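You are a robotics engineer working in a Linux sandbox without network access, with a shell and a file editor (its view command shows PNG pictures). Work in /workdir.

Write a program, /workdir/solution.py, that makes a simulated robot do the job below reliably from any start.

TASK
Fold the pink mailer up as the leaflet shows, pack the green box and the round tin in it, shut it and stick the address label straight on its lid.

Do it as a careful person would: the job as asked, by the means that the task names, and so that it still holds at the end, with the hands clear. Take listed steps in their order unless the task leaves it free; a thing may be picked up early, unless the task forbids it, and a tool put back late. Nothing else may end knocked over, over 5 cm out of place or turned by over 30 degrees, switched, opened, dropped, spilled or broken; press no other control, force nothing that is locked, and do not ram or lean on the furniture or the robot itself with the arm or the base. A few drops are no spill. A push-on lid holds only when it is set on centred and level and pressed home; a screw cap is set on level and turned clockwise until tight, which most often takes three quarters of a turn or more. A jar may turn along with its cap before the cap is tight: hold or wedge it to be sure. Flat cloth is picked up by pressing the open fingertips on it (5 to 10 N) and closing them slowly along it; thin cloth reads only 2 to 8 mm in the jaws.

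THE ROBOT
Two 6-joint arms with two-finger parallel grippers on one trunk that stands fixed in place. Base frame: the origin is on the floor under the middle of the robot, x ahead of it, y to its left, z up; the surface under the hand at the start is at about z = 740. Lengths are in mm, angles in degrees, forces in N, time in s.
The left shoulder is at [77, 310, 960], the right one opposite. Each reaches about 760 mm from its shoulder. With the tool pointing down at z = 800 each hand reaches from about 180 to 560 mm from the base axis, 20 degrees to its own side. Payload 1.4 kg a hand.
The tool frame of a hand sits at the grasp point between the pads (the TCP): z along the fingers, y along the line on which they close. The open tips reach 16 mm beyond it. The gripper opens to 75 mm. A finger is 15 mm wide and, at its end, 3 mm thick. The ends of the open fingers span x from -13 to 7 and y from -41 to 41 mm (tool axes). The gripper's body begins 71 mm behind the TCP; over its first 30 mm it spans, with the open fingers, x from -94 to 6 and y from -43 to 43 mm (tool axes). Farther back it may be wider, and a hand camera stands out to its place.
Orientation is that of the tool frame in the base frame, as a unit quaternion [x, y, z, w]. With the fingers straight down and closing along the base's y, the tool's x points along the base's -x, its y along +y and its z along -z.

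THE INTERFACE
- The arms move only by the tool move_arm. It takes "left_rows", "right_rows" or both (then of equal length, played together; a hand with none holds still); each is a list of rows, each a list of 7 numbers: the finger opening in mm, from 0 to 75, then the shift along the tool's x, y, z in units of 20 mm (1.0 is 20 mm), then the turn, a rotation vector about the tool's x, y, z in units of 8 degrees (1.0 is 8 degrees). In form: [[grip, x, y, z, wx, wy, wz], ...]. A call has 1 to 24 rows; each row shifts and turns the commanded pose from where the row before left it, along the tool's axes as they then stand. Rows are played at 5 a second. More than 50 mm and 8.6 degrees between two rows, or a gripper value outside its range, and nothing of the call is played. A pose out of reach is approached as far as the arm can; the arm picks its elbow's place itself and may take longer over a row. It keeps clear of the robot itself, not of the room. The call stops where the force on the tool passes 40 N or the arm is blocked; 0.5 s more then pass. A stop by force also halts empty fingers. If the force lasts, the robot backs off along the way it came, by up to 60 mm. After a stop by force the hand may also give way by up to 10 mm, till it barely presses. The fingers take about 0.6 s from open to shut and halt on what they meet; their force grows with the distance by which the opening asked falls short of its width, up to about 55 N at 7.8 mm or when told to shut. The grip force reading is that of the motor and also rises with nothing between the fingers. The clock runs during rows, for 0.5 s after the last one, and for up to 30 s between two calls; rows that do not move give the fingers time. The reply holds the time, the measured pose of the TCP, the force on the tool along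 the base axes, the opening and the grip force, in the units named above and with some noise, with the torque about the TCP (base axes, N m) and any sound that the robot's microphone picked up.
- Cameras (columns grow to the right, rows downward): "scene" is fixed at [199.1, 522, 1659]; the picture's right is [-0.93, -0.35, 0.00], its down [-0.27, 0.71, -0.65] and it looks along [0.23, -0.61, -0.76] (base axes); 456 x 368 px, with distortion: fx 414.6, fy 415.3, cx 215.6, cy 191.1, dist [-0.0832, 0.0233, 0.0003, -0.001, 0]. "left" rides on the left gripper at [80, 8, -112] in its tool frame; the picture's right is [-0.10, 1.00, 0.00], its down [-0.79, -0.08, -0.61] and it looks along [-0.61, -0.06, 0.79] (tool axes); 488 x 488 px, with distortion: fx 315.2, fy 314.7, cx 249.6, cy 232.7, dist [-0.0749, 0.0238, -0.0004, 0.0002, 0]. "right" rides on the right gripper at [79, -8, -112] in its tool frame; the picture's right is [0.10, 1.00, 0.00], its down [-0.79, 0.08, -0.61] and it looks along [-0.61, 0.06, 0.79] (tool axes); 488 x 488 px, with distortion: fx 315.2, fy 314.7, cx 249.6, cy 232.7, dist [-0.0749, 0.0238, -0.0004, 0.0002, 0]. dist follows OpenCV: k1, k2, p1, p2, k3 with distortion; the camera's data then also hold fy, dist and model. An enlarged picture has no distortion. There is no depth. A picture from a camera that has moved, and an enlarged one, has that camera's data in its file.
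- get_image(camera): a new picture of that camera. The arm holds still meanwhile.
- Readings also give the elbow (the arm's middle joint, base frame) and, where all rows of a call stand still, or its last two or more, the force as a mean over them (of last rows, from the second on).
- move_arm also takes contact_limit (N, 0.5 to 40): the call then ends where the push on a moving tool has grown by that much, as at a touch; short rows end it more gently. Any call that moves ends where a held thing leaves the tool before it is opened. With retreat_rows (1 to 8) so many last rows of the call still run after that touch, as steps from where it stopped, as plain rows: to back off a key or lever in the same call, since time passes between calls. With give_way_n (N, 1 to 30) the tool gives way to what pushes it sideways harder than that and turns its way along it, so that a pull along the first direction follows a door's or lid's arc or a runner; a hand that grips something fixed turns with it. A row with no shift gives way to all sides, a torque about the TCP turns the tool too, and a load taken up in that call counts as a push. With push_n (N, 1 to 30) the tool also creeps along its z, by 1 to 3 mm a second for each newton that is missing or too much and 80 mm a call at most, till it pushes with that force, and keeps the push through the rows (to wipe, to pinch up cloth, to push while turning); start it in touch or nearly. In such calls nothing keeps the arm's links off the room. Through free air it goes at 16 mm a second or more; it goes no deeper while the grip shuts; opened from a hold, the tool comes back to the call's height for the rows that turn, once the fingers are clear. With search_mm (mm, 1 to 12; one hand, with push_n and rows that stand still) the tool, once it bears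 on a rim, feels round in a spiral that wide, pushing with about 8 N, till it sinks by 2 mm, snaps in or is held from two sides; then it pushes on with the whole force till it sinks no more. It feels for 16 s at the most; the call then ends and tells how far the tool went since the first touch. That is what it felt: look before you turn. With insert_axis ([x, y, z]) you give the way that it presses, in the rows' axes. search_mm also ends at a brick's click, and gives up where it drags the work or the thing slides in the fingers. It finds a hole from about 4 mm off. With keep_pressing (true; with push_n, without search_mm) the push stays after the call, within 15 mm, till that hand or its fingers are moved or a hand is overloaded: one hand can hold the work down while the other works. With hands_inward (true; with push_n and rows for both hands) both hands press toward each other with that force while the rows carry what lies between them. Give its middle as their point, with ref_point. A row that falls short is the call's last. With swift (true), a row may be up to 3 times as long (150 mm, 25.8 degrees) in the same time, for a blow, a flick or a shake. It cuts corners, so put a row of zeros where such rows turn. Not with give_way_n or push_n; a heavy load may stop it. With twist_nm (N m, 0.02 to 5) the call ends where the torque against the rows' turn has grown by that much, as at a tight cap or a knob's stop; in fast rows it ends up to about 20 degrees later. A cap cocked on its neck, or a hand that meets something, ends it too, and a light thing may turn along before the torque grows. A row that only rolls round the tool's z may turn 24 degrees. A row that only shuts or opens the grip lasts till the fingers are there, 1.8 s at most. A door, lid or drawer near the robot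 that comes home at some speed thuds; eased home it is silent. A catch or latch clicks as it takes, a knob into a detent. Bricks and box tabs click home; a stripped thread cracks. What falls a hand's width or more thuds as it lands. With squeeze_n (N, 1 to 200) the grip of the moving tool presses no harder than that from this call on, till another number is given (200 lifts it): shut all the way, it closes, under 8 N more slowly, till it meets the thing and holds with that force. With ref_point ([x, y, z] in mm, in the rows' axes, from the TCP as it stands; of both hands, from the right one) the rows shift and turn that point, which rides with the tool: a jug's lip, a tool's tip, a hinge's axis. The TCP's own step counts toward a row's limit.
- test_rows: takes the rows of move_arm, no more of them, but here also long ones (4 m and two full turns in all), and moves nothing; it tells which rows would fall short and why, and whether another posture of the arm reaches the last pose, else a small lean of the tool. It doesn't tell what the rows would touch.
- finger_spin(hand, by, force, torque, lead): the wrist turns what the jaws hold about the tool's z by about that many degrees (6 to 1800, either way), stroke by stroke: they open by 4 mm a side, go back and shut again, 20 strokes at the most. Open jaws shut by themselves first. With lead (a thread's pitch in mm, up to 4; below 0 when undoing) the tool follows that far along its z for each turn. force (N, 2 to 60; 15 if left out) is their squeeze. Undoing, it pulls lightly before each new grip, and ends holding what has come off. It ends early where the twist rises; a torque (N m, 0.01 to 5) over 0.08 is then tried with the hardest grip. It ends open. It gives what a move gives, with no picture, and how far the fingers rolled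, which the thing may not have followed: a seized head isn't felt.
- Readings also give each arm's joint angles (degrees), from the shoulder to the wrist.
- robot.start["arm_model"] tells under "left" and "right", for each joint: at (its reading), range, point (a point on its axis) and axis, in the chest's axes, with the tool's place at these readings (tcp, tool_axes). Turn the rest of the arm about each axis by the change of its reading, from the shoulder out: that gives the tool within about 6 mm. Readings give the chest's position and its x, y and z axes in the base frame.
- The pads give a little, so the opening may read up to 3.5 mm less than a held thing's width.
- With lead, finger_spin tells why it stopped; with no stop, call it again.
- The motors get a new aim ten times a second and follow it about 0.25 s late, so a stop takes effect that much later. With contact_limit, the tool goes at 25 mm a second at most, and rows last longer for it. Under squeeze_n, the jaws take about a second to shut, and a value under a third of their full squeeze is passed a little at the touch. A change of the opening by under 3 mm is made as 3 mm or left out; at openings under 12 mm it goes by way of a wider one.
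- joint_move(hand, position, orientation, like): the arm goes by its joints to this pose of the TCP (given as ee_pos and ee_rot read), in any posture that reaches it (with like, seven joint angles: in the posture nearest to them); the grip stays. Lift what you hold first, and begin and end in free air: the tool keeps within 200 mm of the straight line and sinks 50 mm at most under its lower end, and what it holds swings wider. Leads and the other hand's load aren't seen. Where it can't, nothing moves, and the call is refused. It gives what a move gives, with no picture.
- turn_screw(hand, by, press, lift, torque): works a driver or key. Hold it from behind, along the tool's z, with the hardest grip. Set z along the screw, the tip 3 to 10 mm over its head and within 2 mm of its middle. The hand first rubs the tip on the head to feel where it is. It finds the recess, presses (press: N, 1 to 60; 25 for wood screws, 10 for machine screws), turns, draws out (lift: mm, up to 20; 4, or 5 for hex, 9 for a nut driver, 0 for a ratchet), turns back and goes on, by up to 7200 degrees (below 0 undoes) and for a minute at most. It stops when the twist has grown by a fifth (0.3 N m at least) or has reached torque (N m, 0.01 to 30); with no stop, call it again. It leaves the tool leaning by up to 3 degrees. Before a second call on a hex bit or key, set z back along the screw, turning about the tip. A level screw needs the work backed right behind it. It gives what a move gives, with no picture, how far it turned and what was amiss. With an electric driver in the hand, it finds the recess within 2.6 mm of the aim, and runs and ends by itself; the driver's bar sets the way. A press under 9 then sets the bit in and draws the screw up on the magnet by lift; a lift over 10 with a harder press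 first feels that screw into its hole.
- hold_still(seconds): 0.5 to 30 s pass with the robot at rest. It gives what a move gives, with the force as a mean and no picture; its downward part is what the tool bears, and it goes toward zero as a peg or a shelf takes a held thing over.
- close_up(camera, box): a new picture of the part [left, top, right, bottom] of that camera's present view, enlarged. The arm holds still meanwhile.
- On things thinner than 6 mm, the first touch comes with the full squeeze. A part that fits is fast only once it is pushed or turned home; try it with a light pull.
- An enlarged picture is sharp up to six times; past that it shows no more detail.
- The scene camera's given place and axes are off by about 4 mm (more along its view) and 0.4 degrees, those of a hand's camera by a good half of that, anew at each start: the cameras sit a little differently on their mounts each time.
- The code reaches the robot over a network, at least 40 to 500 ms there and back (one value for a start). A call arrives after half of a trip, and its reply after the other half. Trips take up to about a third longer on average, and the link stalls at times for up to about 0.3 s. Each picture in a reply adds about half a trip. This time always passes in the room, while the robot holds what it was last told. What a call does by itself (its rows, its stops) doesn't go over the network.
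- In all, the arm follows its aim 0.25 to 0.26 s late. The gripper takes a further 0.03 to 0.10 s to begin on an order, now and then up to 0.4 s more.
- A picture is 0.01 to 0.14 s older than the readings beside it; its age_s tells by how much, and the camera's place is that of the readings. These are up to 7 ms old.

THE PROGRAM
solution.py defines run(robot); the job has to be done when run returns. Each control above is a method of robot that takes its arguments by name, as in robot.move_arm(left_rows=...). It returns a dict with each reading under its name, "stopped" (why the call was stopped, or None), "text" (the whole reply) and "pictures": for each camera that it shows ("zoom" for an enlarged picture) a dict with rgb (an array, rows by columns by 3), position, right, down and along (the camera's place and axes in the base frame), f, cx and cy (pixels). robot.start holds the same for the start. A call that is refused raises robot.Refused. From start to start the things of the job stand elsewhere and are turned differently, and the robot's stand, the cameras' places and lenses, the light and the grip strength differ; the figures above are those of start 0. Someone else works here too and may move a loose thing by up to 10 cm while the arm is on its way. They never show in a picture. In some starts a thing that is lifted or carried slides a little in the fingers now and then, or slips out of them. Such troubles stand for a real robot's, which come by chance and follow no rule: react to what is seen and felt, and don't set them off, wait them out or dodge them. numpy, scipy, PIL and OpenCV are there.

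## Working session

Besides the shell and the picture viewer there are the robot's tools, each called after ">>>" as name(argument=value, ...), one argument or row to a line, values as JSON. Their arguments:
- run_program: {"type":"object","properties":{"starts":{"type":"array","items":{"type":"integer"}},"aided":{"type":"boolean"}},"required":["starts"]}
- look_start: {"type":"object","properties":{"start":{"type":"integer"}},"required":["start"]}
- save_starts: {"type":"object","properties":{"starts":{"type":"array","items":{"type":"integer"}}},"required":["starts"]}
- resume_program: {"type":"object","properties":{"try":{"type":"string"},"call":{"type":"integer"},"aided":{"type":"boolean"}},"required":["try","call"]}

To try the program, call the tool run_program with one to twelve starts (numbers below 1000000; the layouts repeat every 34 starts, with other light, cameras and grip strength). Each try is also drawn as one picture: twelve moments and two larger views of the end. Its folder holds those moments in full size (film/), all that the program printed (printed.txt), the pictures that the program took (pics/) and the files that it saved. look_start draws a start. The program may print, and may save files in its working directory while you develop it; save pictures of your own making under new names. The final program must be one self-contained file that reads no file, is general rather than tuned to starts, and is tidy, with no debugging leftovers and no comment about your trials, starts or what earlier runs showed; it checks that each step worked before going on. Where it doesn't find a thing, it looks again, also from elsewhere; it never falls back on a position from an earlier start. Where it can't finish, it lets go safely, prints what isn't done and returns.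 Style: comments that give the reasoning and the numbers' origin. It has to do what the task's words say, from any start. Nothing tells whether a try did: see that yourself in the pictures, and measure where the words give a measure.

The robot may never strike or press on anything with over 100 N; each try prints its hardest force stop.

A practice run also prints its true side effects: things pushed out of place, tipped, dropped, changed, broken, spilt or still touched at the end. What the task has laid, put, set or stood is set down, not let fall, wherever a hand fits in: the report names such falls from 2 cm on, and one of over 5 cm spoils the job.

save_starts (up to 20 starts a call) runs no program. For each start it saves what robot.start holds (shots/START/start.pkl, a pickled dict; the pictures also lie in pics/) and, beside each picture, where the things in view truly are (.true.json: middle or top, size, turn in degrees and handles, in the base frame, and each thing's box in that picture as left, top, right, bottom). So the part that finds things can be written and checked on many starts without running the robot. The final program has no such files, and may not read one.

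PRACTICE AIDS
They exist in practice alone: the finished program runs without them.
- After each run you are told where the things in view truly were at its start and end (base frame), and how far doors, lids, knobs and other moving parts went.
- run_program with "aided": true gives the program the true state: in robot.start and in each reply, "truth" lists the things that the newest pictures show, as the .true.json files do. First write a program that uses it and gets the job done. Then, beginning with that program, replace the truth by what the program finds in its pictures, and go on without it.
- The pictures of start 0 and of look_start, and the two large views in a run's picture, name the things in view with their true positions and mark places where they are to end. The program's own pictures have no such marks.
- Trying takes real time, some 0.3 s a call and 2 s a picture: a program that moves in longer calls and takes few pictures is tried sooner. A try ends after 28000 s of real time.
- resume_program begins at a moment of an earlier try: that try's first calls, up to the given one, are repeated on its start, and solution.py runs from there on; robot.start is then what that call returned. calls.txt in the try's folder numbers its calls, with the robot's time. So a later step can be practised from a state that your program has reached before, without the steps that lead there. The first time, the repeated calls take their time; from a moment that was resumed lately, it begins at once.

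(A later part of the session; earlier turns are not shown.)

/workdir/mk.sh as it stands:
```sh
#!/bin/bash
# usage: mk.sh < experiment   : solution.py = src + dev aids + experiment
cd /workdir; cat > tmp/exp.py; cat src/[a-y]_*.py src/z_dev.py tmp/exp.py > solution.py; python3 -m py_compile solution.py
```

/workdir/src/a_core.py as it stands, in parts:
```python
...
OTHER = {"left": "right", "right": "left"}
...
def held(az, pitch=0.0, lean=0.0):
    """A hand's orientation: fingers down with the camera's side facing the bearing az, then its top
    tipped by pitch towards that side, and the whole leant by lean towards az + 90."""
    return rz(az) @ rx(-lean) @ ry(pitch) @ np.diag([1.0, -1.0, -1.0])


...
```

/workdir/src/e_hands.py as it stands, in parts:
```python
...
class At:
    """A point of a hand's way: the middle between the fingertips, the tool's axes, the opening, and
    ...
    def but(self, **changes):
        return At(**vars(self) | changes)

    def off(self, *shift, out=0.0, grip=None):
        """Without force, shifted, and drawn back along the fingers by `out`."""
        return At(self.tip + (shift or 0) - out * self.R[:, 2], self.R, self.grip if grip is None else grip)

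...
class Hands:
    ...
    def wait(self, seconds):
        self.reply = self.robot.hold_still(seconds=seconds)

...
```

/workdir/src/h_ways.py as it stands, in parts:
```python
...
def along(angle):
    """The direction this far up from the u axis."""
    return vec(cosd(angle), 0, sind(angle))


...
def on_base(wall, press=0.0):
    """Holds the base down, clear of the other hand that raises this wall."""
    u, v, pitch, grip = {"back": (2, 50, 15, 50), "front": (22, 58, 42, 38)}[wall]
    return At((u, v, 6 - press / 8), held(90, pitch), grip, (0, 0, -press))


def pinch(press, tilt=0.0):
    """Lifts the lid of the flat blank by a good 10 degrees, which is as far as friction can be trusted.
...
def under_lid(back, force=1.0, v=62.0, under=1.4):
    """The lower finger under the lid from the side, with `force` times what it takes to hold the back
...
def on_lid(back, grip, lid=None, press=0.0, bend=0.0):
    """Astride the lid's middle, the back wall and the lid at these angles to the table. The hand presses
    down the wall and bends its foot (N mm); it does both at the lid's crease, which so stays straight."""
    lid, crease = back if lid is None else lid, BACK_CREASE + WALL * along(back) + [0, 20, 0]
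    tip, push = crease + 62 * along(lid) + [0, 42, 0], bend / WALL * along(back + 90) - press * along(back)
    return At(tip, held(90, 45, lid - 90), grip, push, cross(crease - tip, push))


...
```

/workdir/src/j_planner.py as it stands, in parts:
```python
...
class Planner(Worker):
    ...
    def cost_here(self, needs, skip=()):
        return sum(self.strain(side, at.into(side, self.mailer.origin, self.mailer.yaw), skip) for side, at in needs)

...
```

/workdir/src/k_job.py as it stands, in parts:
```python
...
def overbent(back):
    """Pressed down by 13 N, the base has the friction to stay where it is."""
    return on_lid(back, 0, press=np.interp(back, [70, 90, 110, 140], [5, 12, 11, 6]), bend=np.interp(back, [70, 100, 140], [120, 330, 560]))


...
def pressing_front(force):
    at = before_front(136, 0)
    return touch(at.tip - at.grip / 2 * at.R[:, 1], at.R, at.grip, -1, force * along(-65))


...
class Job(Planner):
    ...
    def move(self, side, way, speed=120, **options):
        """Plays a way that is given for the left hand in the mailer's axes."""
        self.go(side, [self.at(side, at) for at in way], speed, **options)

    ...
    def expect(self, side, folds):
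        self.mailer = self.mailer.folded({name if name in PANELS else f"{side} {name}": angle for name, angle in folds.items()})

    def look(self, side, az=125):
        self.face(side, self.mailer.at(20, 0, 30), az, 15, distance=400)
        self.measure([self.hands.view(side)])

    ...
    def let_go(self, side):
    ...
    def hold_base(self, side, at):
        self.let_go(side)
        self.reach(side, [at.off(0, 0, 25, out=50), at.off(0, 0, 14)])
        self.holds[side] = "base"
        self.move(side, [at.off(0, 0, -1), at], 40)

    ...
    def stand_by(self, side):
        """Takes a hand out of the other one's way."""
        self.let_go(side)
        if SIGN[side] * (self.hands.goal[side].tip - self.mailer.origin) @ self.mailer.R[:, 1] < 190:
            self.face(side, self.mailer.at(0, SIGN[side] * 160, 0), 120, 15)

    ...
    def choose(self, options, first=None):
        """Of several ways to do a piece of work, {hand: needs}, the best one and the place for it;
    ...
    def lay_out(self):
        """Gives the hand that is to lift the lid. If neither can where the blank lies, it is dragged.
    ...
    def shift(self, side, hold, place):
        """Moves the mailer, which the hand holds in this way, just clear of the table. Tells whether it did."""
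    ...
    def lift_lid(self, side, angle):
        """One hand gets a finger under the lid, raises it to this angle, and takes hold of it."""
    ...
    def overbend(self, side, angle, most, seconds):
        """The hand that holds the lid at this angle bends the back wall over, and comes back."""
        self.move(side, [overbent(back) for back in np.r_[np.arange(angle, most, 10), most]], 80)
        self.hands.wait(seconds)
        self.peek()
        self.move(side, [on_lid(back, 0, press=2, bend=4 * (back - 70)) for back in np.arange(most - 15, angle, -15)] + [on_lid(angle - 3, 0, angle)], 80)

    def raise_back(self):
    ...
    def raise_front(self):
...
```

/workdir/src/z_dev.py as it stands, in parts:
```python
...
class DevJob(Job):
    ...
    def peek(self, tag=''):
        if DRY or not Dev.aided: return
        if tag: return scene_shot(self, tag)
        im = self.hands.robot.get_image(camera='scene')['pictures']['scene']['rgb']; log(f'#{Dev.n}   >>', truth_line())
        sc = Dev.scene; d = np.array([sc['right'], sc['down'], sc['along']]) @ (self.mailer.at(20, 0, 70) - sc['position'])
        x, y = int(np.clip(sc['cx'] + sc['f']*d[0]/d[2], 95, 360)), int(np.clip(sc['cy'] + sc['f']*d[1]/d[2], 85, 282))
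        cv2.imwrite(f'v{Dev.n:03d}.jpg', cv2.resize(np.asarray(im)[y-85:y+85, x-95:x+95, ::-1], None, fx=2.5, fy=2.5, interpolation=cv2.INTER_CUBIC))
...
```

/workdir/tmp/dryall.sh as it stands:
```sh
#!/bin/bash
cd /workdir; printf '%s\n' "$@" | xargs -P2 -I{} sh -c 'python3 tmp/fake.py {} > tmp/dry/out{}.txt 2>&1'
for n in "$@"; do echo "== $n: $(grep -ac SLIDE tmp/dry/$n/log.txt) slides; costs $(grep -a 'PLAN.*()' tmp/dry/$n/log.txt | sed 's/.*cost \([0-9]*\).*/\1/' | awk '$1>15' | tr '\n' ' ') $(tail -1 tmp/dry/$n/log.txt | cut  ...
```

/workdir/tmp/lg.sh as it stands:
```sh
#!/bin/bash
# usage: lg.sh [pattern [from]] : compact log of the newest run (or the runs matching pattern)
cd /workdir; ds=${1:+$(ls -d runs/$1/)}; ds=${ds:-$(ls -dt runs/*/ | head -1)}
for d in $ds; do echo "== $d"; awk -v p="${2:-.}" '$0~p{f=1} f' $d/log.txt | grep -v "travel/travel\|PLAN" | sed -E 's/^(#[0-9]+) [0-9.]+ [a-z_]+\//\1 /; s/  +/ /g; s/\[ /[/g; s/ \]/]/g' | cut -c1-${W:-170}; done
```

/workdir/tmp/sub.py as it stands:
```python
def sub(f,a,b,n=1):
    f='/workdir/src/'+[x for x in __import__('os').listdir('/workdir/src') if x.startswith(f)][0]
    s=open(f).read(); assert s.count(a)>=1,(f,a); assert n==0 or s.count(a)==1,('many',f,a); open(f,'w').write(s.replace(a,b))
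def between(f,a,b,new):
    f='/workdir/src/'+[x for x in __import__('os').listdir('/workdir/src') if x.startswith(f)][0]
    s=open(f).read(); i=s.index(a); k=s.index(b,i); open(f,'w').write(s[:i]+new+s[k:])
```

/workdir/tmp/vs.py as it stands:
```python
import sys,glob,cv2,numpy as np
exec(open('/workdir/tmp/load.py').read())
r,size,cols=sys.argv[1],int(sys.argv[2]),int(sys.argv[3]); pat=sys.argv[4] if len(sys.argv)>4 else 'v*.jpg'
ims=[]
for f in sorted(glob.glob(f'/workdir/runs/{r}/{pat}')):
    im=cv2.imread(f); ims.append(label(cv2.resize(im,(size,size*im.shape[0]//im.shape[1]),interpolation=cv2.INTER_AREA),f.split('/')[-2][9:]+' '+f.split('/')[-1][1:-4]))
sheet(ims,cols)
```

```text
truly, at the start (base frame, mm): pink mailer middle [346.0, 55.0, 741.0], turned -87.0 degrees; green box middle [425.0, 330.0, 749.0], turned 131.0 degrees; pink mailer inside top [350.0, 55.0, 743.0], turned -87.0 degrees; round tin middle [609.0, 404.0, 748.0], turned -163.0 degrees; address label middle [477.0, -170.0, 815.0], turned -73.0 degrees; pink mailer right front ear middle [270.0, -57.0, 741.0], turned to -0.0 degrees (shut 90.0, open 0.0); pink mailer front wall middle [264.0, 51.0, 741.0], turned to 0.0 degrees (shut 90.0, open 0.0); pink mailer right outer wall middle [352.0, -63.0, 741.0], turned to -0.0 degrees (shut 90.0, open 0.0); pink mailer right wall top middle [353.0, -95.0, 741.0], turned to 0.0 degrees (shut 90.0, open 0.0); pink mailer left inner wall middle [338.0, 236.0, 741.0], turned to 0.0 degrees (shut 90.0, open 0.0); pink mailer left wall top middle [339.0, 205.0, 741.0], turned to 0.0 degrees (shut 90.0, open 0.0); pink mailer left outer wall middle [341.0, 172.0, 741.0], turned to -0.0 degrees (shut 90.0, open 0.0); pink mailer right inner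 wall middle [355.0, -127.0, 741.0], turned to 0.0 degrees (shut 90.0, open 0.0); pink mailer left front ear middle [260.0, 160.0, 741.0], turned to -0.0 degrees (shut 90.0, open 0.0); pink mailer right back ear middle [433.0, -50.0, 741.0], turned to 0.0 degrees (shut 90.0, open 0.0); pink mailer back wall middle [429.0, 59.0, 741.0], turned to -0.0 degrees (shut 90.0, open 0.0)
truly, at the end (base frame, mm): pink mailer middle [366.0, 43.0, 741.0], turned -116.0 degrees; green box middle [425.0, 330.0, 749.0], turned 131.0 degrees; pink mailer inside top [369.0, 41.0, 743.0], turned -116.0 degrees; round tin middle [609.0, 404.0, 748.0], turned -163.0 degrees; address label middle [477.0, -170.0, 815.0], turned -73.0 degrees; pink mailer right inner wall middle [287.0, -121.0, 742.0], turned to 0.5 degrees (shut 90.0, open 0.0); pink mailer right wall top middle [301.0, -92.0, 742.0], turned to 0.3 degrees (shut 90.0, open 0.0); pink mailer right outer wall middle [315.0, -63.0, 742.0], turned to 0.1 degrees (shut 90.0, open 0.0); pink mailer right front ear middle [245.0, -20.0, 742.0], turned to 0.8 degrees (shut 90.0, open 0.0); pink mailer right lid wing middle [408.0, -87.0, 822.0], turned to 1.4 degrees (shut 90.0, open 0.0); pink mailer right back ear middle [389.0, -89.0, 755.0], turned to 1.0 degrees (shut 90.0, open 0.0); pink mailer tuck flap middle [438.0, 8.0, 898.0], turned to -0.5 degrees (shut 90.0, open 0.0); pink mailer left front ear middle [339.0, 176.0, 742.0], turned to 0.7 degrees (shut 90.0, open 0.0); pink mailer front wall middle [291.0, 79.0, 742.0], turned to 0.1 degrees (shut 90.0, open 0.0); pink mailer left lid wing middle [491.0, 91.0, 822.0], turned to 6.3 degrees (shut 90.0, open 0.0); pink mailer lid middle [451.0, 2.0, 822.0], turned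 to 71.1 degrees (shut 90.0, open 0.0)
truly, parts that move: pink mailer right front ear turns from 90 (shut) to 0 (open) degrees: -0 at the start, -0 to 2.1 on the way, 0.8 at the end; pink mailer front wall turns from 90 (shut) to 0 (open) degrees: 0 at the start, -0.7 to 0.1 on the way, 0.1 at the end; pink mailer right outer wall turns from 90 (shut) to 0 (open) degrees: -0 at the start, -0.4 to 8.8 on the way, 0.1 at the end; pink mailer right wall top turns from 90 (shut) to 0 (open) degrees: 0 at the start, 0 to 1.4 on the way, 0.3 at the end; pink mailer left inner wall turns from 90 (shut) to 0 (open) degrees: 0 at the start, 0 to 0.5 on the way, 0.2 at the end; pink mailer left wall top turns from 90 (shut) to 0 (open) degrees: 0 at the start, 0 to 0.5 on the way, 0.2 at the end; pink mailer left outer wall turns from 90 (shut) to 0 (open) degrees: -0 at the start, -0.5 to 1.4 on the way, 0 at the end; pink mailer right inner wall turns from 90 (shut) to 0 (open) degrees: 0 at the start, 0 to 1.3 on the way, 0.5 at the end
raising the front wall: stopped in row 6 (left hand): the force on the tool passed its limit at 40 N (the readings are from after the stop); the commanded pose is now the measured one
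raising the front wall: the lid is not in the jaws
FAILED raising the front wall

start 173: the program ran to its end; ended at 177 s after 118 calls; force stops 0; side effects: none; picture: runs/097_start173/film.png
truly, at the start (base frame, mm): pink mailer middle [308.0, -15.0, 741.0], turned -111.0 degrees; green box middle [514.0, 250.0, 749.0], turned 96.0 degrees; pink mailer inside top [312.0, -17.0, 743.0], turned -111.0 degrees; round tin middle [596.0, 182.0, 748.0], turned -141.0 degrees; address label middle [483.0, -226.0, 815.0], turned -105.0 degrees; pink mailer right back ear middle [345.0, -146.0, 741.0], turned to 0.0 degrees (shut 90.0, open 0.0); pink mailer right outer wall middle [266.0, -125.0, 742.0], turned to 0.0 degrees (shut 90.0, open 0.0); pink mailer right wall top middle [254.0, -155.0, 742.0], turned to 0.0 degrees (shut 90.0, open 0.0); pink mailer back wall middle [386.0, -46.0, 741.0], turned to -0.0 degrees (shut 90.0, open 0.0); pink mailer right inner wall middle [243.0, -185.0, 742.0], turned to 0.0 degrees (shut 90.0, open 0.0); pink mailer right lid wing middle [427.0, -167.0, 741.0], turned to 0.0 degrees (shut 90.0, open 0.0); pink mailer right front ear middle [193.0, -87.0, 741.0], turned to -0.0 degrees (shut 90.0, open 0.0); pink mailer lid middle [462.0, -75.0, 741.0], turned to -0.0 degrees (shut 90.0, open 0.0); pink mailer front wall middle [231.0, 14.0, 741.0], turned to 0.0 degrees (shut 90.0, open 0.0); green lead middle [285.0, 478.0, 743.0]; pink mailer left back ear middle [424.0, 56.0, 741.0], turned to 0.0 degrees (shut 90.0, open 0.0)
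truly, at the end (base frame, mm): pink mailer middle [359.0, -56.0, 742.0], turned -88.0 degrees; green box middle [514.0, 250.0, 749.0], turned 96.0 degrees; pink mailer inside top [363.0, -55.0, 743.0], turned -88.0 degrees; round tin middle [596.0, 182.0, 748.0], turned -141.0 degrees; address label middle [483.0, -226.0, 815.0], turned -105.0 degrees; pink mailer right inner wall middle [365.0, -237.0, 742.0], turned to 0.7 degrees (shut 90.0, open 0.0); pink mailer right wall top middle [364.0, -205.0, 742.0], turned to 0.5 degrees (shut 90.0, open 0.0); pink mailer right front ear middle [281.0, -167.0, 742.0], turned to 1.0 degrees (shut 90.0, open 0.0); pink mailer tuck flap middle [453.0, -53.0, 900.0], turned to -0.0 degrees (shut 90.0, open 0.0); pink mailer right outer wall middle [363.0, -173.0, 741.0], turned to -0.0 degrees (shut 90.0, open 0.0); pink mailer left lid wing middle [454.0, 45.0, 823.0], turned to 8.0 degrees (shut 90.0, open 0.0); pink mailer right lid wing middle [462.0, -151.0, 823.0], turned to 0.0 degrees (shut 90.0, open 0.0); pink mailer left front ear middle [275.0, 51.0, 742.0], turned to 0.3 degrees (shut 90.0, open 0.0); pink mailer left outer wall middle [356.0, 62.0, 742.0], turned to 0.2 degrees (shut 90.0, open 0.0); pink mailer right back ear middle [440.0, -162.0, 757.0], turned to 3.9 degrees (shut 90.0, open 0.0); pink mailer left wall top middle [355.0, 94.0, 742.0], turned to 0.4 degrees (shut 90.0, open 0.0)
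truly, parts that move: pink mailer right back ear turns from 90 (shut) to 0 (open) degrees: 0 at the start, 0 to 17.2 on the way, 3.9 at the end; pink mailer right outer wall turns from 90 (shut) to 0 (open) degrees: 0 at the start, 0 to 5.7 on the way, -0 at the end; pink mailer right wall top turns from 90 (shut) to 0 (open) degrees: 0 at the start, 0 to 1.3 on the way, 0.5 at the end; pink mailer back wall turns from 90 (shut) to 0 (open) degrees: -0 at the start, -0 to 73 on the way, 29.7 at the end; pink mailer right inner wall turns from 90 (shut) to 0 (open) degrees: 0 at the start, 0 to 1.4 on the way, 0.7 at the end; pink mailer right lid wing turns from 90 (shut) to 0 (open) degrees: 0 at the start, 0 to 0.2 on the way, 0 at the end; pink mailer right front ear turns from 90 (shut) to 0 (open) degrees: -0 at the start, -0 to 5.2 on the way, 1 at the end; pink mailer lid turns from 90 (shut) to 0 (open) degrees: -0 at the start, -0.5 to 134 on the way, 64.9 at the end
raising the front wall: the lid is not in the jaws
raising the front wall: the lid is not in the jaws
FAILED raising the front wall
```

```bash
cd /workdir; W=190 tmp/lg.sh '097*173' | head -48; python3 tmp/vs.py '097*173' 400 4
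```

```text
== runs/097_start173/
SURVEY [304.8 -17.5 -21.7] gauge (array([308., -15., -21.]), array([304.8, -17.5, -21.7])) edge 163.57922750542508 {'green box': (array([514.7, 245.9, 749.]), -84), 'tin': (array([592.5, 179
#57 66.1 ===== ck0 @56 raising the back wall
#61 LOOK r true [304.8 -17.5 -21.7] tilt 0 ?F,lid,tuck,Lfe,Lbe,Lo,Lt,Lw | moved [0. 0. 0.] | err [0. 0. 0.] {} 0.0s
#63 lift_lid L3 at [174.3 124.9 35.5] d [-3.2 0.2 -2.] r [-0.2 0.3 -0.] F [-6.6 -2. 2.8] w 59.1 
#65 pinch_up R1 at [74.3 -92.4 24.5] d [-1.3 0.4 -1.3] r [0.1 0.1 0.3] F [-2.5 -1.3 1.] 
#66 pinch_up R2 at [75. -94.7 11.3] d [-0.6 -1.9 -0.5] r [-0.1 0.2 0.] F [-2.1 -3.4 2.] 
#67 pinch_up R10 at [74.6 -96.1 -1.] d [-1. -3.3 1.2] r [-1.2 -0.5 -0.] F [-1.9 1.9 22.8] 
#68 pinch_up R3 at [76.2 -95.6 -0.4] d [0.6 -2.8 1.8] r [-1.2 -0.6 0.1] F [-0.8 0.4 21.9] w 64.0 
#69 pinch_up R6 at [74.5 -94.6 8.2] d [3. -2.3 -1.2] r [-0.8 -0.5 0.5] F [2.4 2.9 17.3] w 56.6 
#70 >> [303.8 -16.5 -22.7] tilt 0 B=10 Rbe=14 ?F,Lfe,Lo,Lt,Li
#71 lift_lid L7 at [179. 58. 31.1] d [2.7 15.4 -12.2] r [3. 0.5 2.4] F [7.9 4.4 -4.6] w 59.3 
#72 lift_lid R2 at [78.5 -95.4 9.6] d [6.9 -3.2 0.2] r [-0.7 -1.5 0.2] F [2.1 1.2 15.4] w 66.1 
#73 let_go R14 at [58.7 -96.7 103.8] d [4.1 -0.3 1.4] r [-0. -0.6 -0.2] F [-0.6 0.3 -3.3] w 66.5 
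#75 hold_base R3 at [1.6 -50.8 17.8] d [-0.4 -0.8 0.] r [0. 0.1 -0.1] F [-1.1 -5.2 2.3] w 49.8 
#76 hold_base R10 at [-0.4 -52.8 2.9] d [-2.4 -2.8 -0.8] r [-0.7 0.1 -0.3] F [-0.1 -2.1 17.6] w 49.8 
#77 >> [299.7 -18.4 -21.7] tilt 0 B=10 lid=2 Lw=32 Rfe=1 Rbe=4 Ro=1 Rt=1 Ri=1 ?Lfe,Lo,Lt,Li,Rw
#78 lift_lid L24 at [58.1 57.4 121.3] d [-5.2 -3.7 -0.6] r [-0.6 1.4 -0.1] F [5.3 1.9 -2.] w 46.7 
#79 >> [299.7 -18.4 -21.7] tilt 0 B=71 lid=9 Lw=15 Rfe=1 Rbe=4 Ro=1 Rt=1 ?Lfe,Lo,Lt,Li,Ri
#80 lift_lid L6 at [80.2 57.3 121.4] d [-4.6 -4.7 4.1] r [-0.9 1.3 0.3] F [-0.9 2.1 0.2] w 2.1 
#81 let_go R14 at [2.3 -70.1 97.6] d [0.3 0.6 1.6] r [0.2 -0. 0.] F [-1.4 -0.7 -3.3] w 49.8 
#83 overbend L13 at [-33.4 66.9 78.5] d [-18.6 4.9 -21.2] r [0.7 6.9 2.] F [7.8 -2. 4.5] w 2.3 
#85 >> [210.2 19.6 -18.7] tilt 0 B=24 lid=96 Lw=2 ?Rfe,Rbe,Ro,Rt,Ri
#86 overbend L11 at [82.1 54.6 121.4] d [0.2 -7.4 3.3] r [-0.8 -0.2 -0.4] F [-10.2 -0.7 -1.9] w 2.1 
#87 shift L1 at [83. 59.8 127.5] d [1.1 -2.2 -0.6] r [-0.4 -0.3 -0.2] F [-3.9 0.1 -2.2] w 2.1 
#88 shift L6 at [83.3 60.2 126.4] d [1.4 -1.8 -1.7] r [-0.4 -0.4 -0.1] F [0.7 -1.4 -1.2] w 2.1 
#89 >> [351.4 -48. -3.7] tilt 6 B=34 lid=39 Lw=4 Rfe=1 Ri=1 ?F,Lfe,Rbe,Ro,Rt
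#90 overbend L17 at [-64.7 76.2 44.6] d [-26.7 14.2 -33.9] r [3.9 7.7 -1.] F [-1. 4.9 15.1] w 2.3 
#92 >> [257.7 -25.9 -5.7] tilt 35 B=35 lid=134 Lw=1 Ri=1 ?Rfe,Rbe,Ro,Rt,Rw
#93 overbend L13 at [82. 60.8 119.7] d [0.1 -1.2 1.6] r [-0.5 0.1 -0.] F [-12.2 2.1 -1.2] w 2.1 
#94 raise_back L6 at [82.4 139.6 145.7] d [0.5 -2.4 2.7] r [-1. 0.3 0.1] F [-8.2 0.1 -1.2] w 49.6 
#98 LOOK l true [346.3 -54. -4.7] tilt 0 lid=65 Lw=8 Rfe=1 Ri=1 ?F,B,Lfe,Rbe,Rw | moved [-33.7 -7. -1.7] | err [33.7 7. 1.7] {'lid': -65, 'Lw': -8} 0.0s
#98 148.0 ===== ck1 @95 raising the front wall
#101 hold_lid R4 at [38.7 -61.3 100.] d [-3. 0.7 -0.8] r [0. 0.5 0.2] F [0.1 -0.9 -0.2] w 59.9 
#102 hold_lid R5 at [68.1 -61.3 118.2] d [-2.6 0.7 -2.] r [0. 0.6 -0.1] F [1.4 0.5 -0.8] w 0.0 
 PRINT raising the front wall: the lid is not in the jaws
#103 let_go R7 at [80.1 -117.7 192.7] d [1.5 0.8 1.4] r [0.2 -0.1 0.2] F [-2.9 1.9 -1.7] w 35.9 
#108 LOOK l true [349.3 -56. -2.7] tilt 0 Lw=8 Rfe=1 Rbe=4 Ri=1 ?F,B,lid,Lbe | moved [3. -2. 2.] | err [-3. 2. -2.] {} 0.0s
#111 hold_lid R4 at [41. -63.3 100.2] d [-0.7 -1.3 -0.5] r [-0.1 0.5 -0.1] F [-1.3 -1.4 0.9] w 59.7 
#112 hold_lid R5 at [68. -62.1 118.] d [-2.7 -0.1 -2.2] r [-0.3 0.4 0.1] F [3.7 0.4 -0.7] w 0.0 
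 PRINT raising the front wall: the lid is not in the jaws
#113 let_go R7 at [79.3 -118.4 190.8] d [0.8 0.2 -0.4] r [0.1 0.3 0.] F [-4.3 1.1 -2.9] w 35.9 
#118 LOOK l true [355.3 -59.1 1.3] tilt 0 Lw=8 Rfe=1 Rbe=4 Ri=1 ?F,B,lid,Lbe | moved [6. -3.1 4.] | err [-6. 3.1 -4.] {} 0.0s
===== FAILED raising the front wall
 PRINT FAILED raising the front wall
```

View /workdir/tmp/a.png

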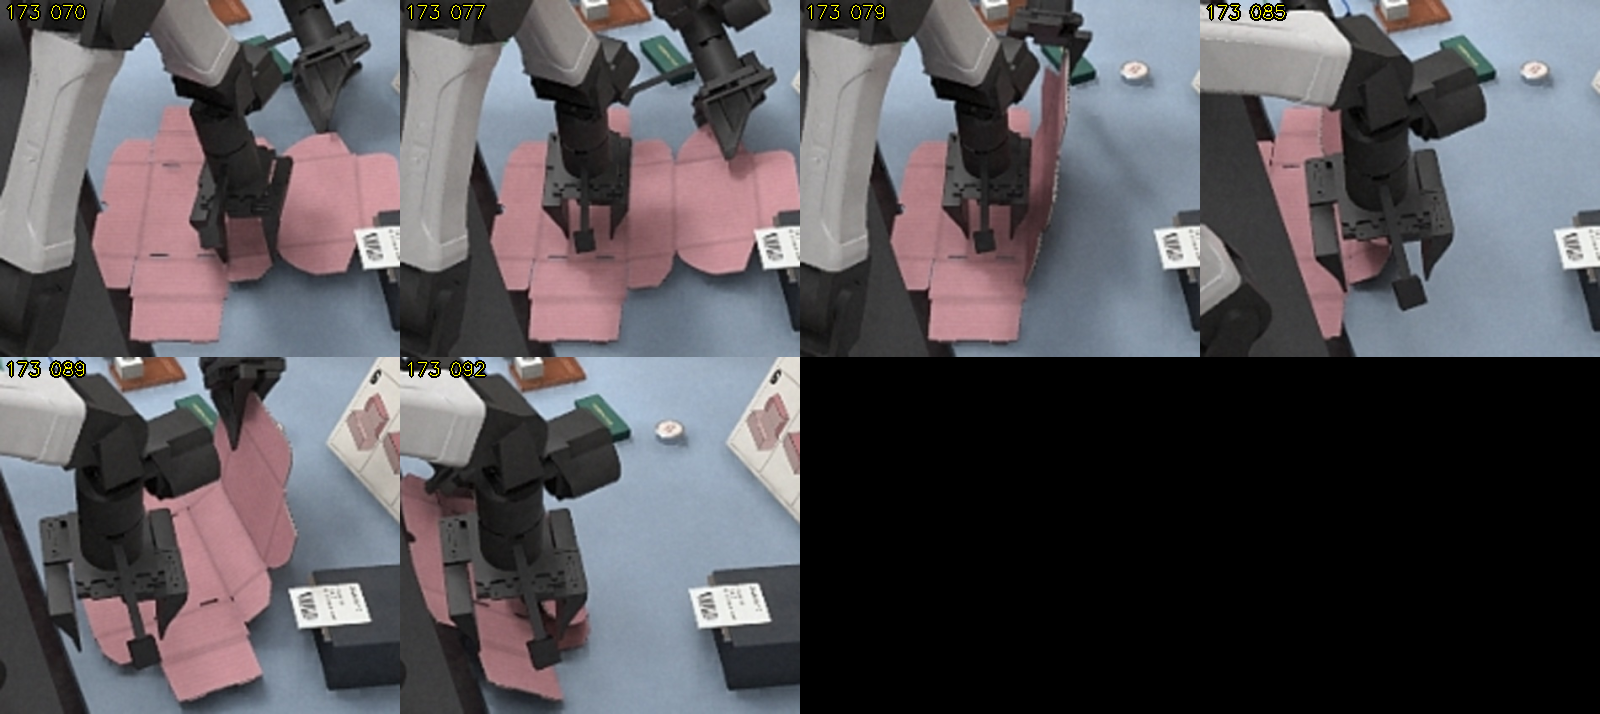

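```bash
cd /workdir; ls old/src_ctx7 | head -3; awk '/^def overbent|^def back_needs|^def on_flap|^def on_base/{f=1} /^def pressing_front|^def pinch/{f=0} f' runs/096_start162/solution.py | head -50; awk '/    def lift_lid/{f=1} /    def raise_front/{f=0} f' runs/096_start162/solution.py; W=150 tmp/lg.sh '096*162' | sed -n '/lift_lid/,/ck1/p' | tail -24
```

```text
a_core.py
b_shape.py
c_model.py
def on_base(wall, press=0.0):
    """Holds the base down, clear of the other hand that raises this wall. While the lid swings over
    the base, the hand stands on the side flap instead."""
    u, v, az, pitch, grip = {"back": (5, 55, 90, 15, 50), "front": (22, 58, 90, 42, 38), "lid": (-15, 178, 180, 10, 40)}[wall]
    return At((u, v, 6 - press / 8), held(az, pitch), grip, (0, 0, -press))


def overbent(back):
    return on_lid(back, 0, press=4, bend=np.interp(back, [70, 140], [180, 320]))


def back_needs(side, back):
    down, leaning = pinch(20, 3)
    holds = [on_base("back", 16)] + ([down.off(0, 0, 45), down, leaning[-1]] if back < 10 else [])
    work = [under_lid(max(back, 12), 0, 142, 14), under_lid(max(back, 12)), under_lid(max(back, 45)), under_lid(76)]
    return [(OTHER[side], at) for at in holds] + [(side, at) for at in work]


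def overbend_needs(side):
    return [(OTHER[side], on_base("lid", 12))] + [(side, at) for at in (on_lid(78, 0), overbent(100), overbent(140))]


    def lift_lid(self, side):
        """One hand gets a finger under the lid, raises lid and back wall, and takes hold of the lid."""
        holder, start = OTHER[side], min(max(self.fold(side, "back"), 12), 70)
        beside = under_lid(start, 0, 142, 14)
        self.reach(side, [beside.off(0, 10, 50), beside])
        if self.fold(side, "back") < 10:
            self.pinch_up(holder)
        self.holds[side] = "lid"
        self.move(side, [beside, under_lid(start, 0, 100, 12), under_lid(start, 0, 60, 5), under_lid(start + 1, 0, 60)], 80)
        self.peek()
        if self.holds[holder]:
            self.go(holder, [self.hands.goal[holder].but(grip=66)] * 2)
        self.hold_base(holder, on_base("back", 16))
        self.peek()
        self.move(side, [under_lid(back) for back in np.r_[np.arange(start + 2, 76, 4), 76]], 60)
        self.peek()
        self.move(side, [on_lid(77, 20, 85, bend=110).off(-10, 0, 0)] + [on_lid(78, 0, 84, bend=110)] * 4, 60)
        if not 0.8 < self.hands.width(side) < 5:
            raise Failed("the lid is not in the jaws")

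    def raise_back(self):
        side = self.lay_out()
        holder = OTHER[side]
        self.let_go(holder)
        self.look(holder, 110)
        self.lift_lid(side)
        self.move(side, [overbent(82)] * 5 + [on_lid(70, 0, 78)], 60)
        self.peek()
        self.expect(side, {"back": 66, "lid": 12})
        self.stand_by(holder)
        place = self.choose({side: overbend_needs(side)})[1]
        if not self.holds[side]:
            return
        self.shift(side, on_lid(66, 0, 78), place)
        self.look(holder)
        self.hold_base(holder, on_base("lid", 12))
        self.move(side, [overbent(back) for back in range(70, 141, 10)], 80)
        self.hands.wait(12)
        self.peek()
        self.move(side, [on_lid(back, 0, press=2, bend=4 * (back - 70)) for back in (125, 110, 95, 80)] + [on_lid(76, 0, 78), on_lid(74, 50, 76)], 80)
        self.let_go(side)
        self.let_go(holder)
        self.expect(side, {"back": 68, "lid": 0})
        self.look(side, 110)

#94 let_go R14 at [52.7 -98.1 102.2] d [-2.4 -1.8 -0.3] r [-0.3 -0.1 -0.4] F [2.1 1.7 -0.8] w 66.1 
#96 hold_base R3 at [4.3 -55.4 17.3] d [-0.7 -0.4 -0.7] r [0. 0.1 0.2] F [0.3 -0.4 0.9] w 50.0 
#97 hold_base R9 at [2.7 -55.8 2.3] d [-2.3 -0.8 -1.7] r [0.1 0.6 -0.] F [2.1 -0.1 15.3] w 50.0 
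#98 >> [357.5 1.1 28.4] tilt 5 B=9 lid=2 Lw=13 Rfe=5 Rbe=7 Ro=5 Rt=1 Ri=1
#99 lift_lid L24 at [56. 76. 110.8] d [4.6 14. -12.2] r [2.9 0.5 2.6] F [3.6 6.5 -2.1] w 45.1 
#100 >> [357.4 -0.9 28.4] tilt 3 B=68 lid=7 Lw=56 Rfe=3 Rbe=4 Ro=4 Rt=1 Ri=1
 ! the right forearm leant on something, up to 9 N
#101 lift_lid L5 at [70.1 82.8 108.7] d [-2.4 20.8 -11.1] r [4.8 3.6 3.9] F [3.8 4.6 2.1] w 2.3 
 ! the right forearm leant on something, up to 7 N
#102 raise_back L9 at [84.1 76.3 104.3] d [-2.7 14.3 -12.3] r [3.9 1.5 1.9] F [2.5 0.3 -0.1] w 2.1 
#103 >> [362.3 -19. 30.4] tilt 4 B=59 lid=17 Lw=3 Rfe=4 Rbe=7 Ro=4 Rt=1 Ri=1
#104 let_go R13 at [5.6 -79.2 97.5] d [0.6 -3.4 1.2] r [-0.1 -0.2 -0.1] F [5. 1.6 -2.7] w 50.0 
#106 shift L1 at [89.5 54.7 123.6] d [-1. -7.3 6.6] r [-1.9 0.2 -0.8] F [3. -3. -0.7] w 2.1 
#107 shift L6 at [88.8 53.3 124.4] d [-1.7 -8.7 7.4] r [-2. -0.3 -0.5] F [-1.8 0.7 0.9] w 2.1 
#111 LOOK r true [374.9 -55.1 4.4] tilt 12 B=50 lid=16 tuck=-1 Lfe=1 Lw=4 Rfe=4 Rbe=7 Ro=4 Rt=1 Ri=1 | moved [2.9 -47.1 -4.6] | err [-2.9 47.1 4.6] {'
#113 hold_base R3 at [-16.1 -176.9 19.1] d [-1.1 1.1 0.6] r [0.1 0.1 -0.1] F [-1.1 -0.1 3.1] w 39.7 
#114 hold_base R7 at [-12.4 -173.6 3.6] d [2.6 4.4 -0.9] r [0.7 -0.5 -0.] F [-0.4 -1.4 13.9] w 39.7 
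#115 raise_back L18 at [-34.8 91.9 64.4] d [3.2 29.9 -14.1] r [4.6 0.1 5.1] F [-4.8 8.8 9.5] w 2.1 
#117 >> [368.8 -65.1 7.4] tilt 0 B=50 lid=16 tuck=-1 Lfe=1 Lbe=-11 Lw=-2 Rfe=1 Rbe=-12 Ri=1
#118 raise_back L14 at [90.1 54.3 127.2] d [5.1 -7.7 9.8] r [-1.9 -2.1 -0.5] F [2. -1. 1.] w 50.0 
#119 let_go L7 at [100.3 113.2 189.2] d [1.6 -5.4 2.] r [-1.1 -0.5 -0.3] F [-6.3 1.5 -2.6] w 50.0 
#120 let_go R11 at [-30. -176.9 99.1] d [-1.2 1.1 0.8] r [-1.5 -0.7 -0.1] F [0.5 0.4 -1.9] w 39.7 
#124 LOOK l true [380.8 -66.2 3.4] tilt 0 F=1 B=81 lid=-2 tuck=-1 Lfe=1 Lbe=-1 Lw=8 Rfe=1 Rbe=-2 Rt=-1 Ri=1 | moved [5.9 -11.1 -1.] | err [-5.9 11.1 1
#124 183.7 ===== ck1 @121 raising the front wall
```

```bash
cd /workdir; for d in runs/097_*; do echo "== $d"; sed -n '/ck0/,/overbend/p' $d/log.txt | grep -a 'LOOK\|>>\|!\|PRINT\|SLIDE\|lift_lid.* [LR]6 \|lift_lid.* [LR]7 ' | sed 's/ ?[A-Za-z,]*//; s/| err.*//; s/ r \[.*\] F/ F/; s/ [LR][a-z]*=-\?[0-9] / /g; s/ [LR][a-z]*=-\?[0-9] / /g' | cut -c1-118 | head -14; done
```

```text
== runs/097_start171
#61 LOOK r true [376.1 -83.   16.5] tilt 0  | moved [0. 0. 0.] 
#69 87.5 lift_lid/pinch_up R6 at [ 76.3 -90.8   6.9] d [ 4.8  1.4 -2.5] F [ 1.9  0.7 16.7] w 55.6 
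#70   >> [374.1 -83.   16.5] tilt 0 
#75 LOOK r true [373.1 -83.   16.5] tilt 0  | moved [-3. -0.  0.] 
#81 104.7 lift_lid/pinch_up R6 at [ 77.8 -89.5   6.6] d [ 6.2  2.7 -2.8] F [ 5.3 -1.2 15.5] w 54.9 
#82   >> [374.1 -83.   16.5] tilt 0 
#87 LOOK r true [374.1 -83.   16.5] tilt 0  | moved [1. 0. 0.] 
#93 122.0 lift_lid/pinch_up R6 at [ 74.2 -88.7   7.5] d [ 2.7  3.5 -1.9] F [ 5.5  1.7 17.7] w 57.0 
#94   >> [371.1 -82.   16.5] tilt 0 B=13 Rbe=14
#95 124.5 raise_back/lift_lid L7 at [184.   53.2  36.4] d [ 7.7 10.5 -7. ] F [ 2.9  0.9 -0.6] w 60.2 
#101   >> [372.2 -86.   12.5] tilt 0 B=11 lid=3 Lw=22 Rt=1 Ri=1
#103   >> [372.2 -87.   12.5] tilt 0 B=66 lid=8 Lw=16 Rt=1
#104 142.8 raise_back/lift_lid L6 at [ 95.9  64.  110.5] d [-4.7  2.  -1.3] F [ 1.   0.9 -0.7] w 2.4 
== runs/097_start172
#61 LOOK r true [344.8  59.1   3.2] tilt 0  | moved [0. 0. 0.] 
#69 93.4 lift_lid/pinch_up R6 at [ 75.6 -90.1   6. ] d [ 4.1  2.1 -3.3] F [ 2.7  1.8 17.1] w 55.1 
#70   >> [342.8  60.1   2.2] tilt 0 
#75 LOOK r true [342.8  60.1   2.2] tilt 0  | moved [-2.  1. -1.] 
#81 111.1 lift_lid/pinch_up R6 at [ 78.3 -92.4   5.6] d [ 6.7 -0.2 -3.8] F [ 3.1  1.3 16.6] w 57.2 
#82   >> [342.8  61.1   2.2] tilt 0 B=9 Rbe=13
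#83 113.7 raise_back/lift_lid L7 at [176.9  49.5  38. ] d [ 0.6  6.8 -5.4] F [2.5 2.1 0.8] w 59.0 
#89   >> [343.8  61.1  -0.8] tilt 1 B=11 lid=2 Lw=24 Rt=1 Ri=1
#91   >> [343.8  61.1  -0.8] tilt 0 B=65 lid=9 Lw=14 Rt=1 Ri=1
#92 132.9 raise_back/lift_lid L6 at [ 98.6  60.1 112.6] d [-2.  -1.9  0.8] F [-0.9  3.1 -0.7] w 2.3 
== runs/097_start173
#61 LOOK r true [304.8 -17.5 -21.7] tilt 0  | moved [0. 0. 0.] 
#69 84.0 lift_lid/pinch_up R6 at [ 74.5 -94.6   8.2] d [ 3.  -2.3 -1.2] F [ 2.4  2.9 17.3] w 56.6 
#70   >> [303.8 -16.5 -22.7] tilt 0 B=10 Rbe=14
#71 86.5 raise_back/lift_lid L7 at [179.   58.   31.1] d [  2.7  15.4 -12.2] F [ 7.9  4.4 -4.6] w 59.3 
#77   >> [299.7 -18.4 -21.7] tilt 0 B=10 lid=2 Lw=32 Rt=1 Ri=1
#79   >> [299.7 -18.4 -21.7] tilt 0 B=71 lid=9 Lw=15 Rt=1
#80 104.5 raise_back/lift_lid L6 at [ 80.2  57.3 121.4] d [-4.6 -4.7  4.1] F [-0.9  2.1  0.2] w 2.1 
== runs/097_start175
#61 LOOK r true [322.4 -72.    2.7] tilt 0  | moved [0. 0. 0.] 
#69 81.2 lift_lid/pinch_up R6 at [ 76.6 -88.8   5.7] d [ 5.   3.4 -3.7] F [ 5.2  3.  14.6] w 56.2 
#70   >> [319.4 -71.    2.7] tilt 0 B=10 Rbe=14
#71 83.4 raise_back/lift_lid L7 at [177.3  48.8  37.7] d [ 1.   6.1 -5.7] F [-3.7  2.5  1.6] w 59.1 
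#77   >> [321.4 -71.   -1.3] tilt 1 B=12 lid=3 Lw=21 Rt=1 Ri=1
#79   >> [321.4 -71.   -1.3] tilt 0 B=66 lid=8 Lw=14 Rt=1 Ri=1
#80 101.0 raise_back/lift_lid L6 at [ 98.   60.9 112. ] d [-2.7 -1.1  0.2] F [-1.9  2.7 -0.5] w 2.5 
== runs/097_start179
#68 LOOK l true [304.8  72.    8.9] tilt 0  | moved [-1.6 -0.6 -2. ] 
#72 LOOK l true [304.8  72.    8.9] tilt 0  | moved [0. 0. 0.] 
#80 92.1 lift_lid/pinch_up L6 at [76.4 92.7 10.3] d [4.8 0.4 1. ] F [-0.8  2.6 17.2] w 57.0 
#81   >> [303.8  71.    8.9] tilt 0 B=10 Lbe=15
#82 94.5 raise_back/lift_lid R7 at [180.1 -47.5  39. ] d [ 3.8 -4.9 -4.4] F [ 4.8  0.4 -3.2] w 60.1 
#88   >> [305.8  70.   11.9] tilt 0 B=11 lid=3 Lt=1 Rw=34
#90   >> [305.8  70.   11.9] tilt 0 B=67 lid=8 Lt=1 Rw=16
#91 111.9 raise_back/lift_lid R6 at [ 97.3 -60.5 112.5] d [-3.3  1.5  0.7] F [-0.8 -2.8 -0.3] w 2.5 
== runs/097_start184
#61 LOOK r true [321.2 -43.7   4. ] tilt 0  | moved [0. 0. 0.] 
#69 71.8 lift_lid/pinch_up R6 at [ 77.  -91.9   6.6] d [ 5.5  0.3 -2.8] F [ 2.2  1.4 14.7] w 55.9 
#70   >> [318.2 -42.7   4. ] tilt 0 Rbe=1
#75 LOOK r true [317.2 -42.7   4. ] tilt 0  | moved [-4.  1.  0.] 
#81 86.3 lift_lid/pinch_up R6 at [ 79.2 -92.6   6.2] d [ 7.6 -0.3 -3.2] F [ 4.6  1.9 13.5] w 56.2 
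#82   >> [318.2 -42.7   4. ] tilt 0 B=10 Rbe=14
#83 88.4 raise_back/lift_lid L7 at [181.6  49.5  38.1] d [ 5.4  6.9 -5.2] F [-2.5  3.2  0.4] w 59.1 
#89   >> [317.2 -40.7  -3. ] tilt 2 B=11 lid=3 Lw=15 Rt=1 Ri=1
#91   >> [316.2 -40.7  -3. ] tilt 0 B=68 lid=8 Lw=15 Rt=1
#92 105.1 raise_back/lift_lid L6 at [ 96.5  63.5 111. ] d [-4.2  1.5 -0.8] F [-0.2  2.5  0.7] w 2.7 
== runs/097_start187
#61 LOOK r true [344.9  25.3 -20.2] tilt 0  | moved [0. 0. 0.] 
#69 94.1 lift_lid/pinch_up R6 at [ 75.1 -93.9   8.3] d [ 3.5 -1.7 -1.1] F [ 2.   2.1 18.5] w 56.8 
#70   >> [343.9  27.3 -21.2] tilt 0 B=10 Rbe=14
#71 96.7 raise_back/lift_lid L7 at [180.5  52.   36.8] d [ 4.2  9.4 -6.6] F [ 4.7  3.1 -1.1] w 59.1 
#77   >> [345.9  28.3 -25.2] tilt 2 B=11 lid=3 Lw=15 Rt=1 Ri=1
#80   >> [345.9  28.3 -25.2] tilt 0 B=83 lid=6 tuck=-1 Lw=14 Rt=1
== runs/097_start196
#67 LOOK r true [373.3  11.   33.6] tilt 0  | moved [14. 11. -4.] 
#77 LOOK r true [360.2   3.1  32.6] tilt 0  | moved [ 6.7  1.5 -1. ] 
#81 LOOK r true [360.2   3.1  32.6] tilt 0  | moved [0. 0. 0.] 
#89 115.7 lift_lid/pinch_up R6 at [ 76.8 -90.7   4.7] d [ 5.3  1.5 -4.7] F [ 6.8  0.5 14.8] w 55.6 
#90   >> [358.2   3.1  31.6] tilt 0 
#95 LOOK r true [358.2   3.1  31.6] tilt 0  | moved [-2.  0. -1.] 
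#101 132.6 lift_lid/pinch_up R6 at [ 78.6 -91.7   4.1] d [ 7.   0.6 -5.3] F [ 6.6  0.2 15.2] w 55.1 
#102   >> [357.2   3.1  31.6] tilt 0 Rbe=1
#107 LOOK r true [356.2   2.2  31.6] tilt 0  | moved [-2. -1.  0.] 
#113 149.5 lift_lid/pinch_up R6 at [ 74.  -88.3   4.5] d [ 2.4  3.9 -4.9] F [ 5.   0.2 16.6] w 57.0 
#114   >> [352.2   2.2  30.6] tilt 0 B=12 Rbe=14
#115 151.9 raise_back/lift_lid L7 at [176.6  50.7  33.9] d [ 0.4  8.  -9.5] F [-0.5  3.5 -0.5] w 59.7 
#121   >> [354.2   1.2  27.6] tilt 1 B=12 lid=3 Lw=16 Rt=1 Ri=1
#123   >> [354.2   1.2  27.6] tilt 0 B=66 lid=8 Lw=14 Rt=1 Ri=1
== runs/097_start198
#61 LOOK r true [343.7 -15.   31.9] tilt 0  | moved [0. 0. 0.] 
#69 73.0 lift_lid/pinch_up R6 at [ 76.7 -92.1   6.2] d [ 5.2  0.1 -3.2] F [ 4.8 -0.3 17.7] w 57.3 
#70   >> [342.7 -14.   31.9] tilt 0 B=11 Rbe=14
#71 75.0 raise_back/lift_lid L7 at [176.2  50.3  34.2] d [-0.   7.6 -9.1] F [-0.2  5.  -2.9] w 60.1 
#77   >> [344.7 -14.   27.9] tilt 1 B=12 lid=3 Lw=15 Rt=1 Ri=1
#79   >> [345.7 -14.9  27.9] tilt 0 B=67 lid=8 Lw=15 Rt=1 Ri=1
#80 91.5 raise_back/lift_lid L6 at [ 95.2  59.8 112.2] d [-5.5 -2.2  0.5] F [-0.1  1.4 -0.2] w 2.3 
== runs/097_start201
#68 LOOK r true [243.5  77.4   6.1] tilt 0  | moved [-3.6  5.5  3. ] 
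#72 LOOK r true [243.5  77.4   6.1] tilt 0  | moved [0. 0. 0.] 
#80 127.4 lift_lid/pinch_up R6 at [ 75.7 -92.2   7.2] d [ 4.1  0.  -2.2] F [ 2.3  2.6 17.6] w 56.3 
#81   >> [241.4  79.4   5.1] tilt 0 B=10 Rbe=15
#82 130.5 raise_back/lift_lid L7 at [178.   46.6  41.2] d [ 1.7  3.9 -2.2] F [-0.9  2.1  1.9] w 60.5 
#88   >> [242.4  81.4   1.1] tilt 0 B=11 lid=2 Lw=28 Rt=1 Ri=1
#90   >> [243.4  81.4   1.1] tilt 0 B=66 lid=9 Lw=15 Rt=1 Ri=1
#91 151.7 raise_back/lift_lid L6 at [ 99.8  60.6 113.7] d [-0.9 -1.4  1.9] F [ 1.2  1.2 -1. ] w 2.8 
```

```bash
cd /workdir; cat > tmp/e.py <<'EOF'
exec(open('tmp/sub.py').read())
between('h','def on_base(','def pinch(','''def on_base(wall, press=0.0):
    """Holds the base down, clear of the other hand that raises this wall. While the lid swings over
    the base, the hand stands on the side flap instead."""
    u, v, az, pitch, grip = {"back": (2, 50, 90, 15, 50), "front": (22, 58, 90, 42, 38), "lid": (-15, 174, 180, 10, 36)}[wall]
    return At((u, v, 6 - press / 8), held(az, pitch), grip, (0, 0, -press))


''')
between('k','def overbent(','def pressing_front(','''def overbent(back):
    return on_lid(back, 0, press=4, bend=np.interp(back, [70, 140], [180, 340]))


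def at_ease(angle):
    """The lid held at this angle with its own crease giving 20 degrees: then nothing pushes the base along."""
    return on_lid(angle - 20, 0, angle)


def back_needs(side, back):
    down, leaning = pinch(20, 3)
    holds = [on_base("back", 18)] + ([down.off(0, 0, 45), down, leaning[-1]] if back < 10 else [])
    work = [under_lid(max(back, 12), 0, 142, 14), under_lid(max(back, 12)), under_lid(max(back, 45)), on_lid(79, 0, 85)]
    return [(OTHER[side], at) for at in holds] + [(side, at) for at in work]


def overbend_needs(side, angle):
    return [(OTHER[side], on_base("lid", 14))] + [(side, at) for at in (at_ease(angle), overbent(100), overbent(140))]


''')
between('k','    def overbend(','    def raise_front(','''    def raise_back(self):
        side = self.lay_out()
        holder = OTHER[side]
        self.let_go(holder)
        self.look(holder, 110)
        # The lower the lid is taken, the farther it stays from the holder's wrist.
        angle = next((angle for angle in (70, 78) if self.cost_here([(side, on_lid(angle - 6, 0, angle)), (side, at_ease(angle))]) < 35), 85)
        self.lift_lid(side, angle)
        self.move(side, [at_ease(angle)], 60)
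        self.expect(side, {"back": angle - 20, "lid": 20})
        self.stand_by(holder)
        place = self.choose({side: overbend_needs(side, angle)})[1]
        if not self.holds[side]:
            return
        if self.shift(side, at_ease(angle).off(0, 0, 3), place):
            self.look(holder)
        self.peek()
        self.hold_base(holder, on_base("lid", 14))
        self.move(side, [overbent(back) for back in np.r_[np.arange(angle, 135, 10), 140]], 80)
        self.hands.wait(12)
        self.peek()
        resting = on_lid(76, 0, max(angle, 78))
        self.move(side, [on_lid(back, 0, press=2, bend=4 * (back - 70)) for back in (125, 110, 95)] + [resting], 80)
        self.move(side, [resting.but(grip=50)] * 2 + [resting.off(0, 80, 25, grip=50)])
        self.holds[side] = None
        self.let_go(holder)
        self.expect(side, {"back": 72, "lid": 0})
        self.look(side, 110)

''')
EOF
python3 tmp/e.py; echo "def run(robot): dev_run(robot, extra=True, tries=2)" | ./mk.sh; time tmp/dryall.sh 5 14 9 17 26 28 31 1 2 3; W=150 tmp/lg.sh '097*201' | grep -a -B7 'PRINT' | head -30
```

```text
== 5: 0 slides; costs  #279 569.6 ===== END @279 cpu 8
== 14: 0 slides; costs 18 30  #290 581.8 ===== END @290 cpu 9
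== 9: 0 slides; costs 179 86  #297 592.2 ===== END @297 cpu 10
== 17: 1 slides; costs  #287 575.4 ===== END @287 cpu 8
== 26: 1 slides; costs 72 70  #306 613.2 ===== END @306 cpu 9
== 28: 0 slides; costs  #273 556.8 ===== END @273 cpu 7
== 31: 0 slides; costs 38 84 17  #299 600.6 ===== END @299 cpu 10
== 1: 0 slides; costs  #287 578.6 ===== END @287 cpu 8
== 2: 0 slides; costs 153 136  #273 560.8 ===== END @273 cpu 7
== 3: 0 slides; costs  #279 565.6 ===== END @279 cpu 8
#119 hold_base R10 at [-0.9 -50.2 1.2] d [-2.9 -0.2 -2.5] r [-0.6 0.8 0.2] F [-5.5 -0.5 18.7] w 50.4 
#120 >> [388.5 78.2 33.1] tilt 0 B=25 lid=65 Lbe=1 Lw=6 Rfe=1 Rbe=2 ?Lfe,Lo,Lt,Li,Rw
 ! the right forearm leant on something, up to 7 N
#121 lift_lid L16 at [103.2 62.9 121.2] d [24.5 3.5 2.6] r [0.2 -4.3 2.4] F [12.7 -0.4 -3.1] w 49.7 
#122 >> [380.8 62. 44.1] tilt 0 B=28 lid=65 tuck=-2 Lw=6 Rfe=1 Rbe=2 Rw=-1 ?Lfe,Lbe,Lo,Lt,Li
 ! the right forearm leant on something, up to 7 N
#123 lift_lid L6 at [82.8 60.7 117.] d [-17.8 -1.3 5.2] r [-0.7 4.2 -0.9] F [-2. 1. 0.6] w 0.0 
 PRINT raising the back wall: the lid is not in the jaws
#124 let_go L8 at [120.4 119.8 180.] d [0.4 1.3 0.1] r [0.1 -0.2 -0.3] F [0.1 -1.4 -3.6] w 36.0 
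#125 let_go R14 at [2.4 -70.2 94.4] d [0.4 0.5 -1.6] r [-0.6 0.1 -0.1] F [-8.2 -1. -2.6] w 50.4 
#130 LOOK l true [381.8 63. 45.1] tilt 0 lid=65 tuck=-2 Lbe=1 Lw=6 Rfe=1 ?F,B,Lfe,Li,Rbe,Rw | moved [-6.7 -15.1 12.] | err [6.7 15.1 -12.] {} 0.0s
===== FAILED raising the back wall
 PRINT FAILED raising the back wall
real	0m43.876s
user	1m23.314s
sys	0m0.997s
```

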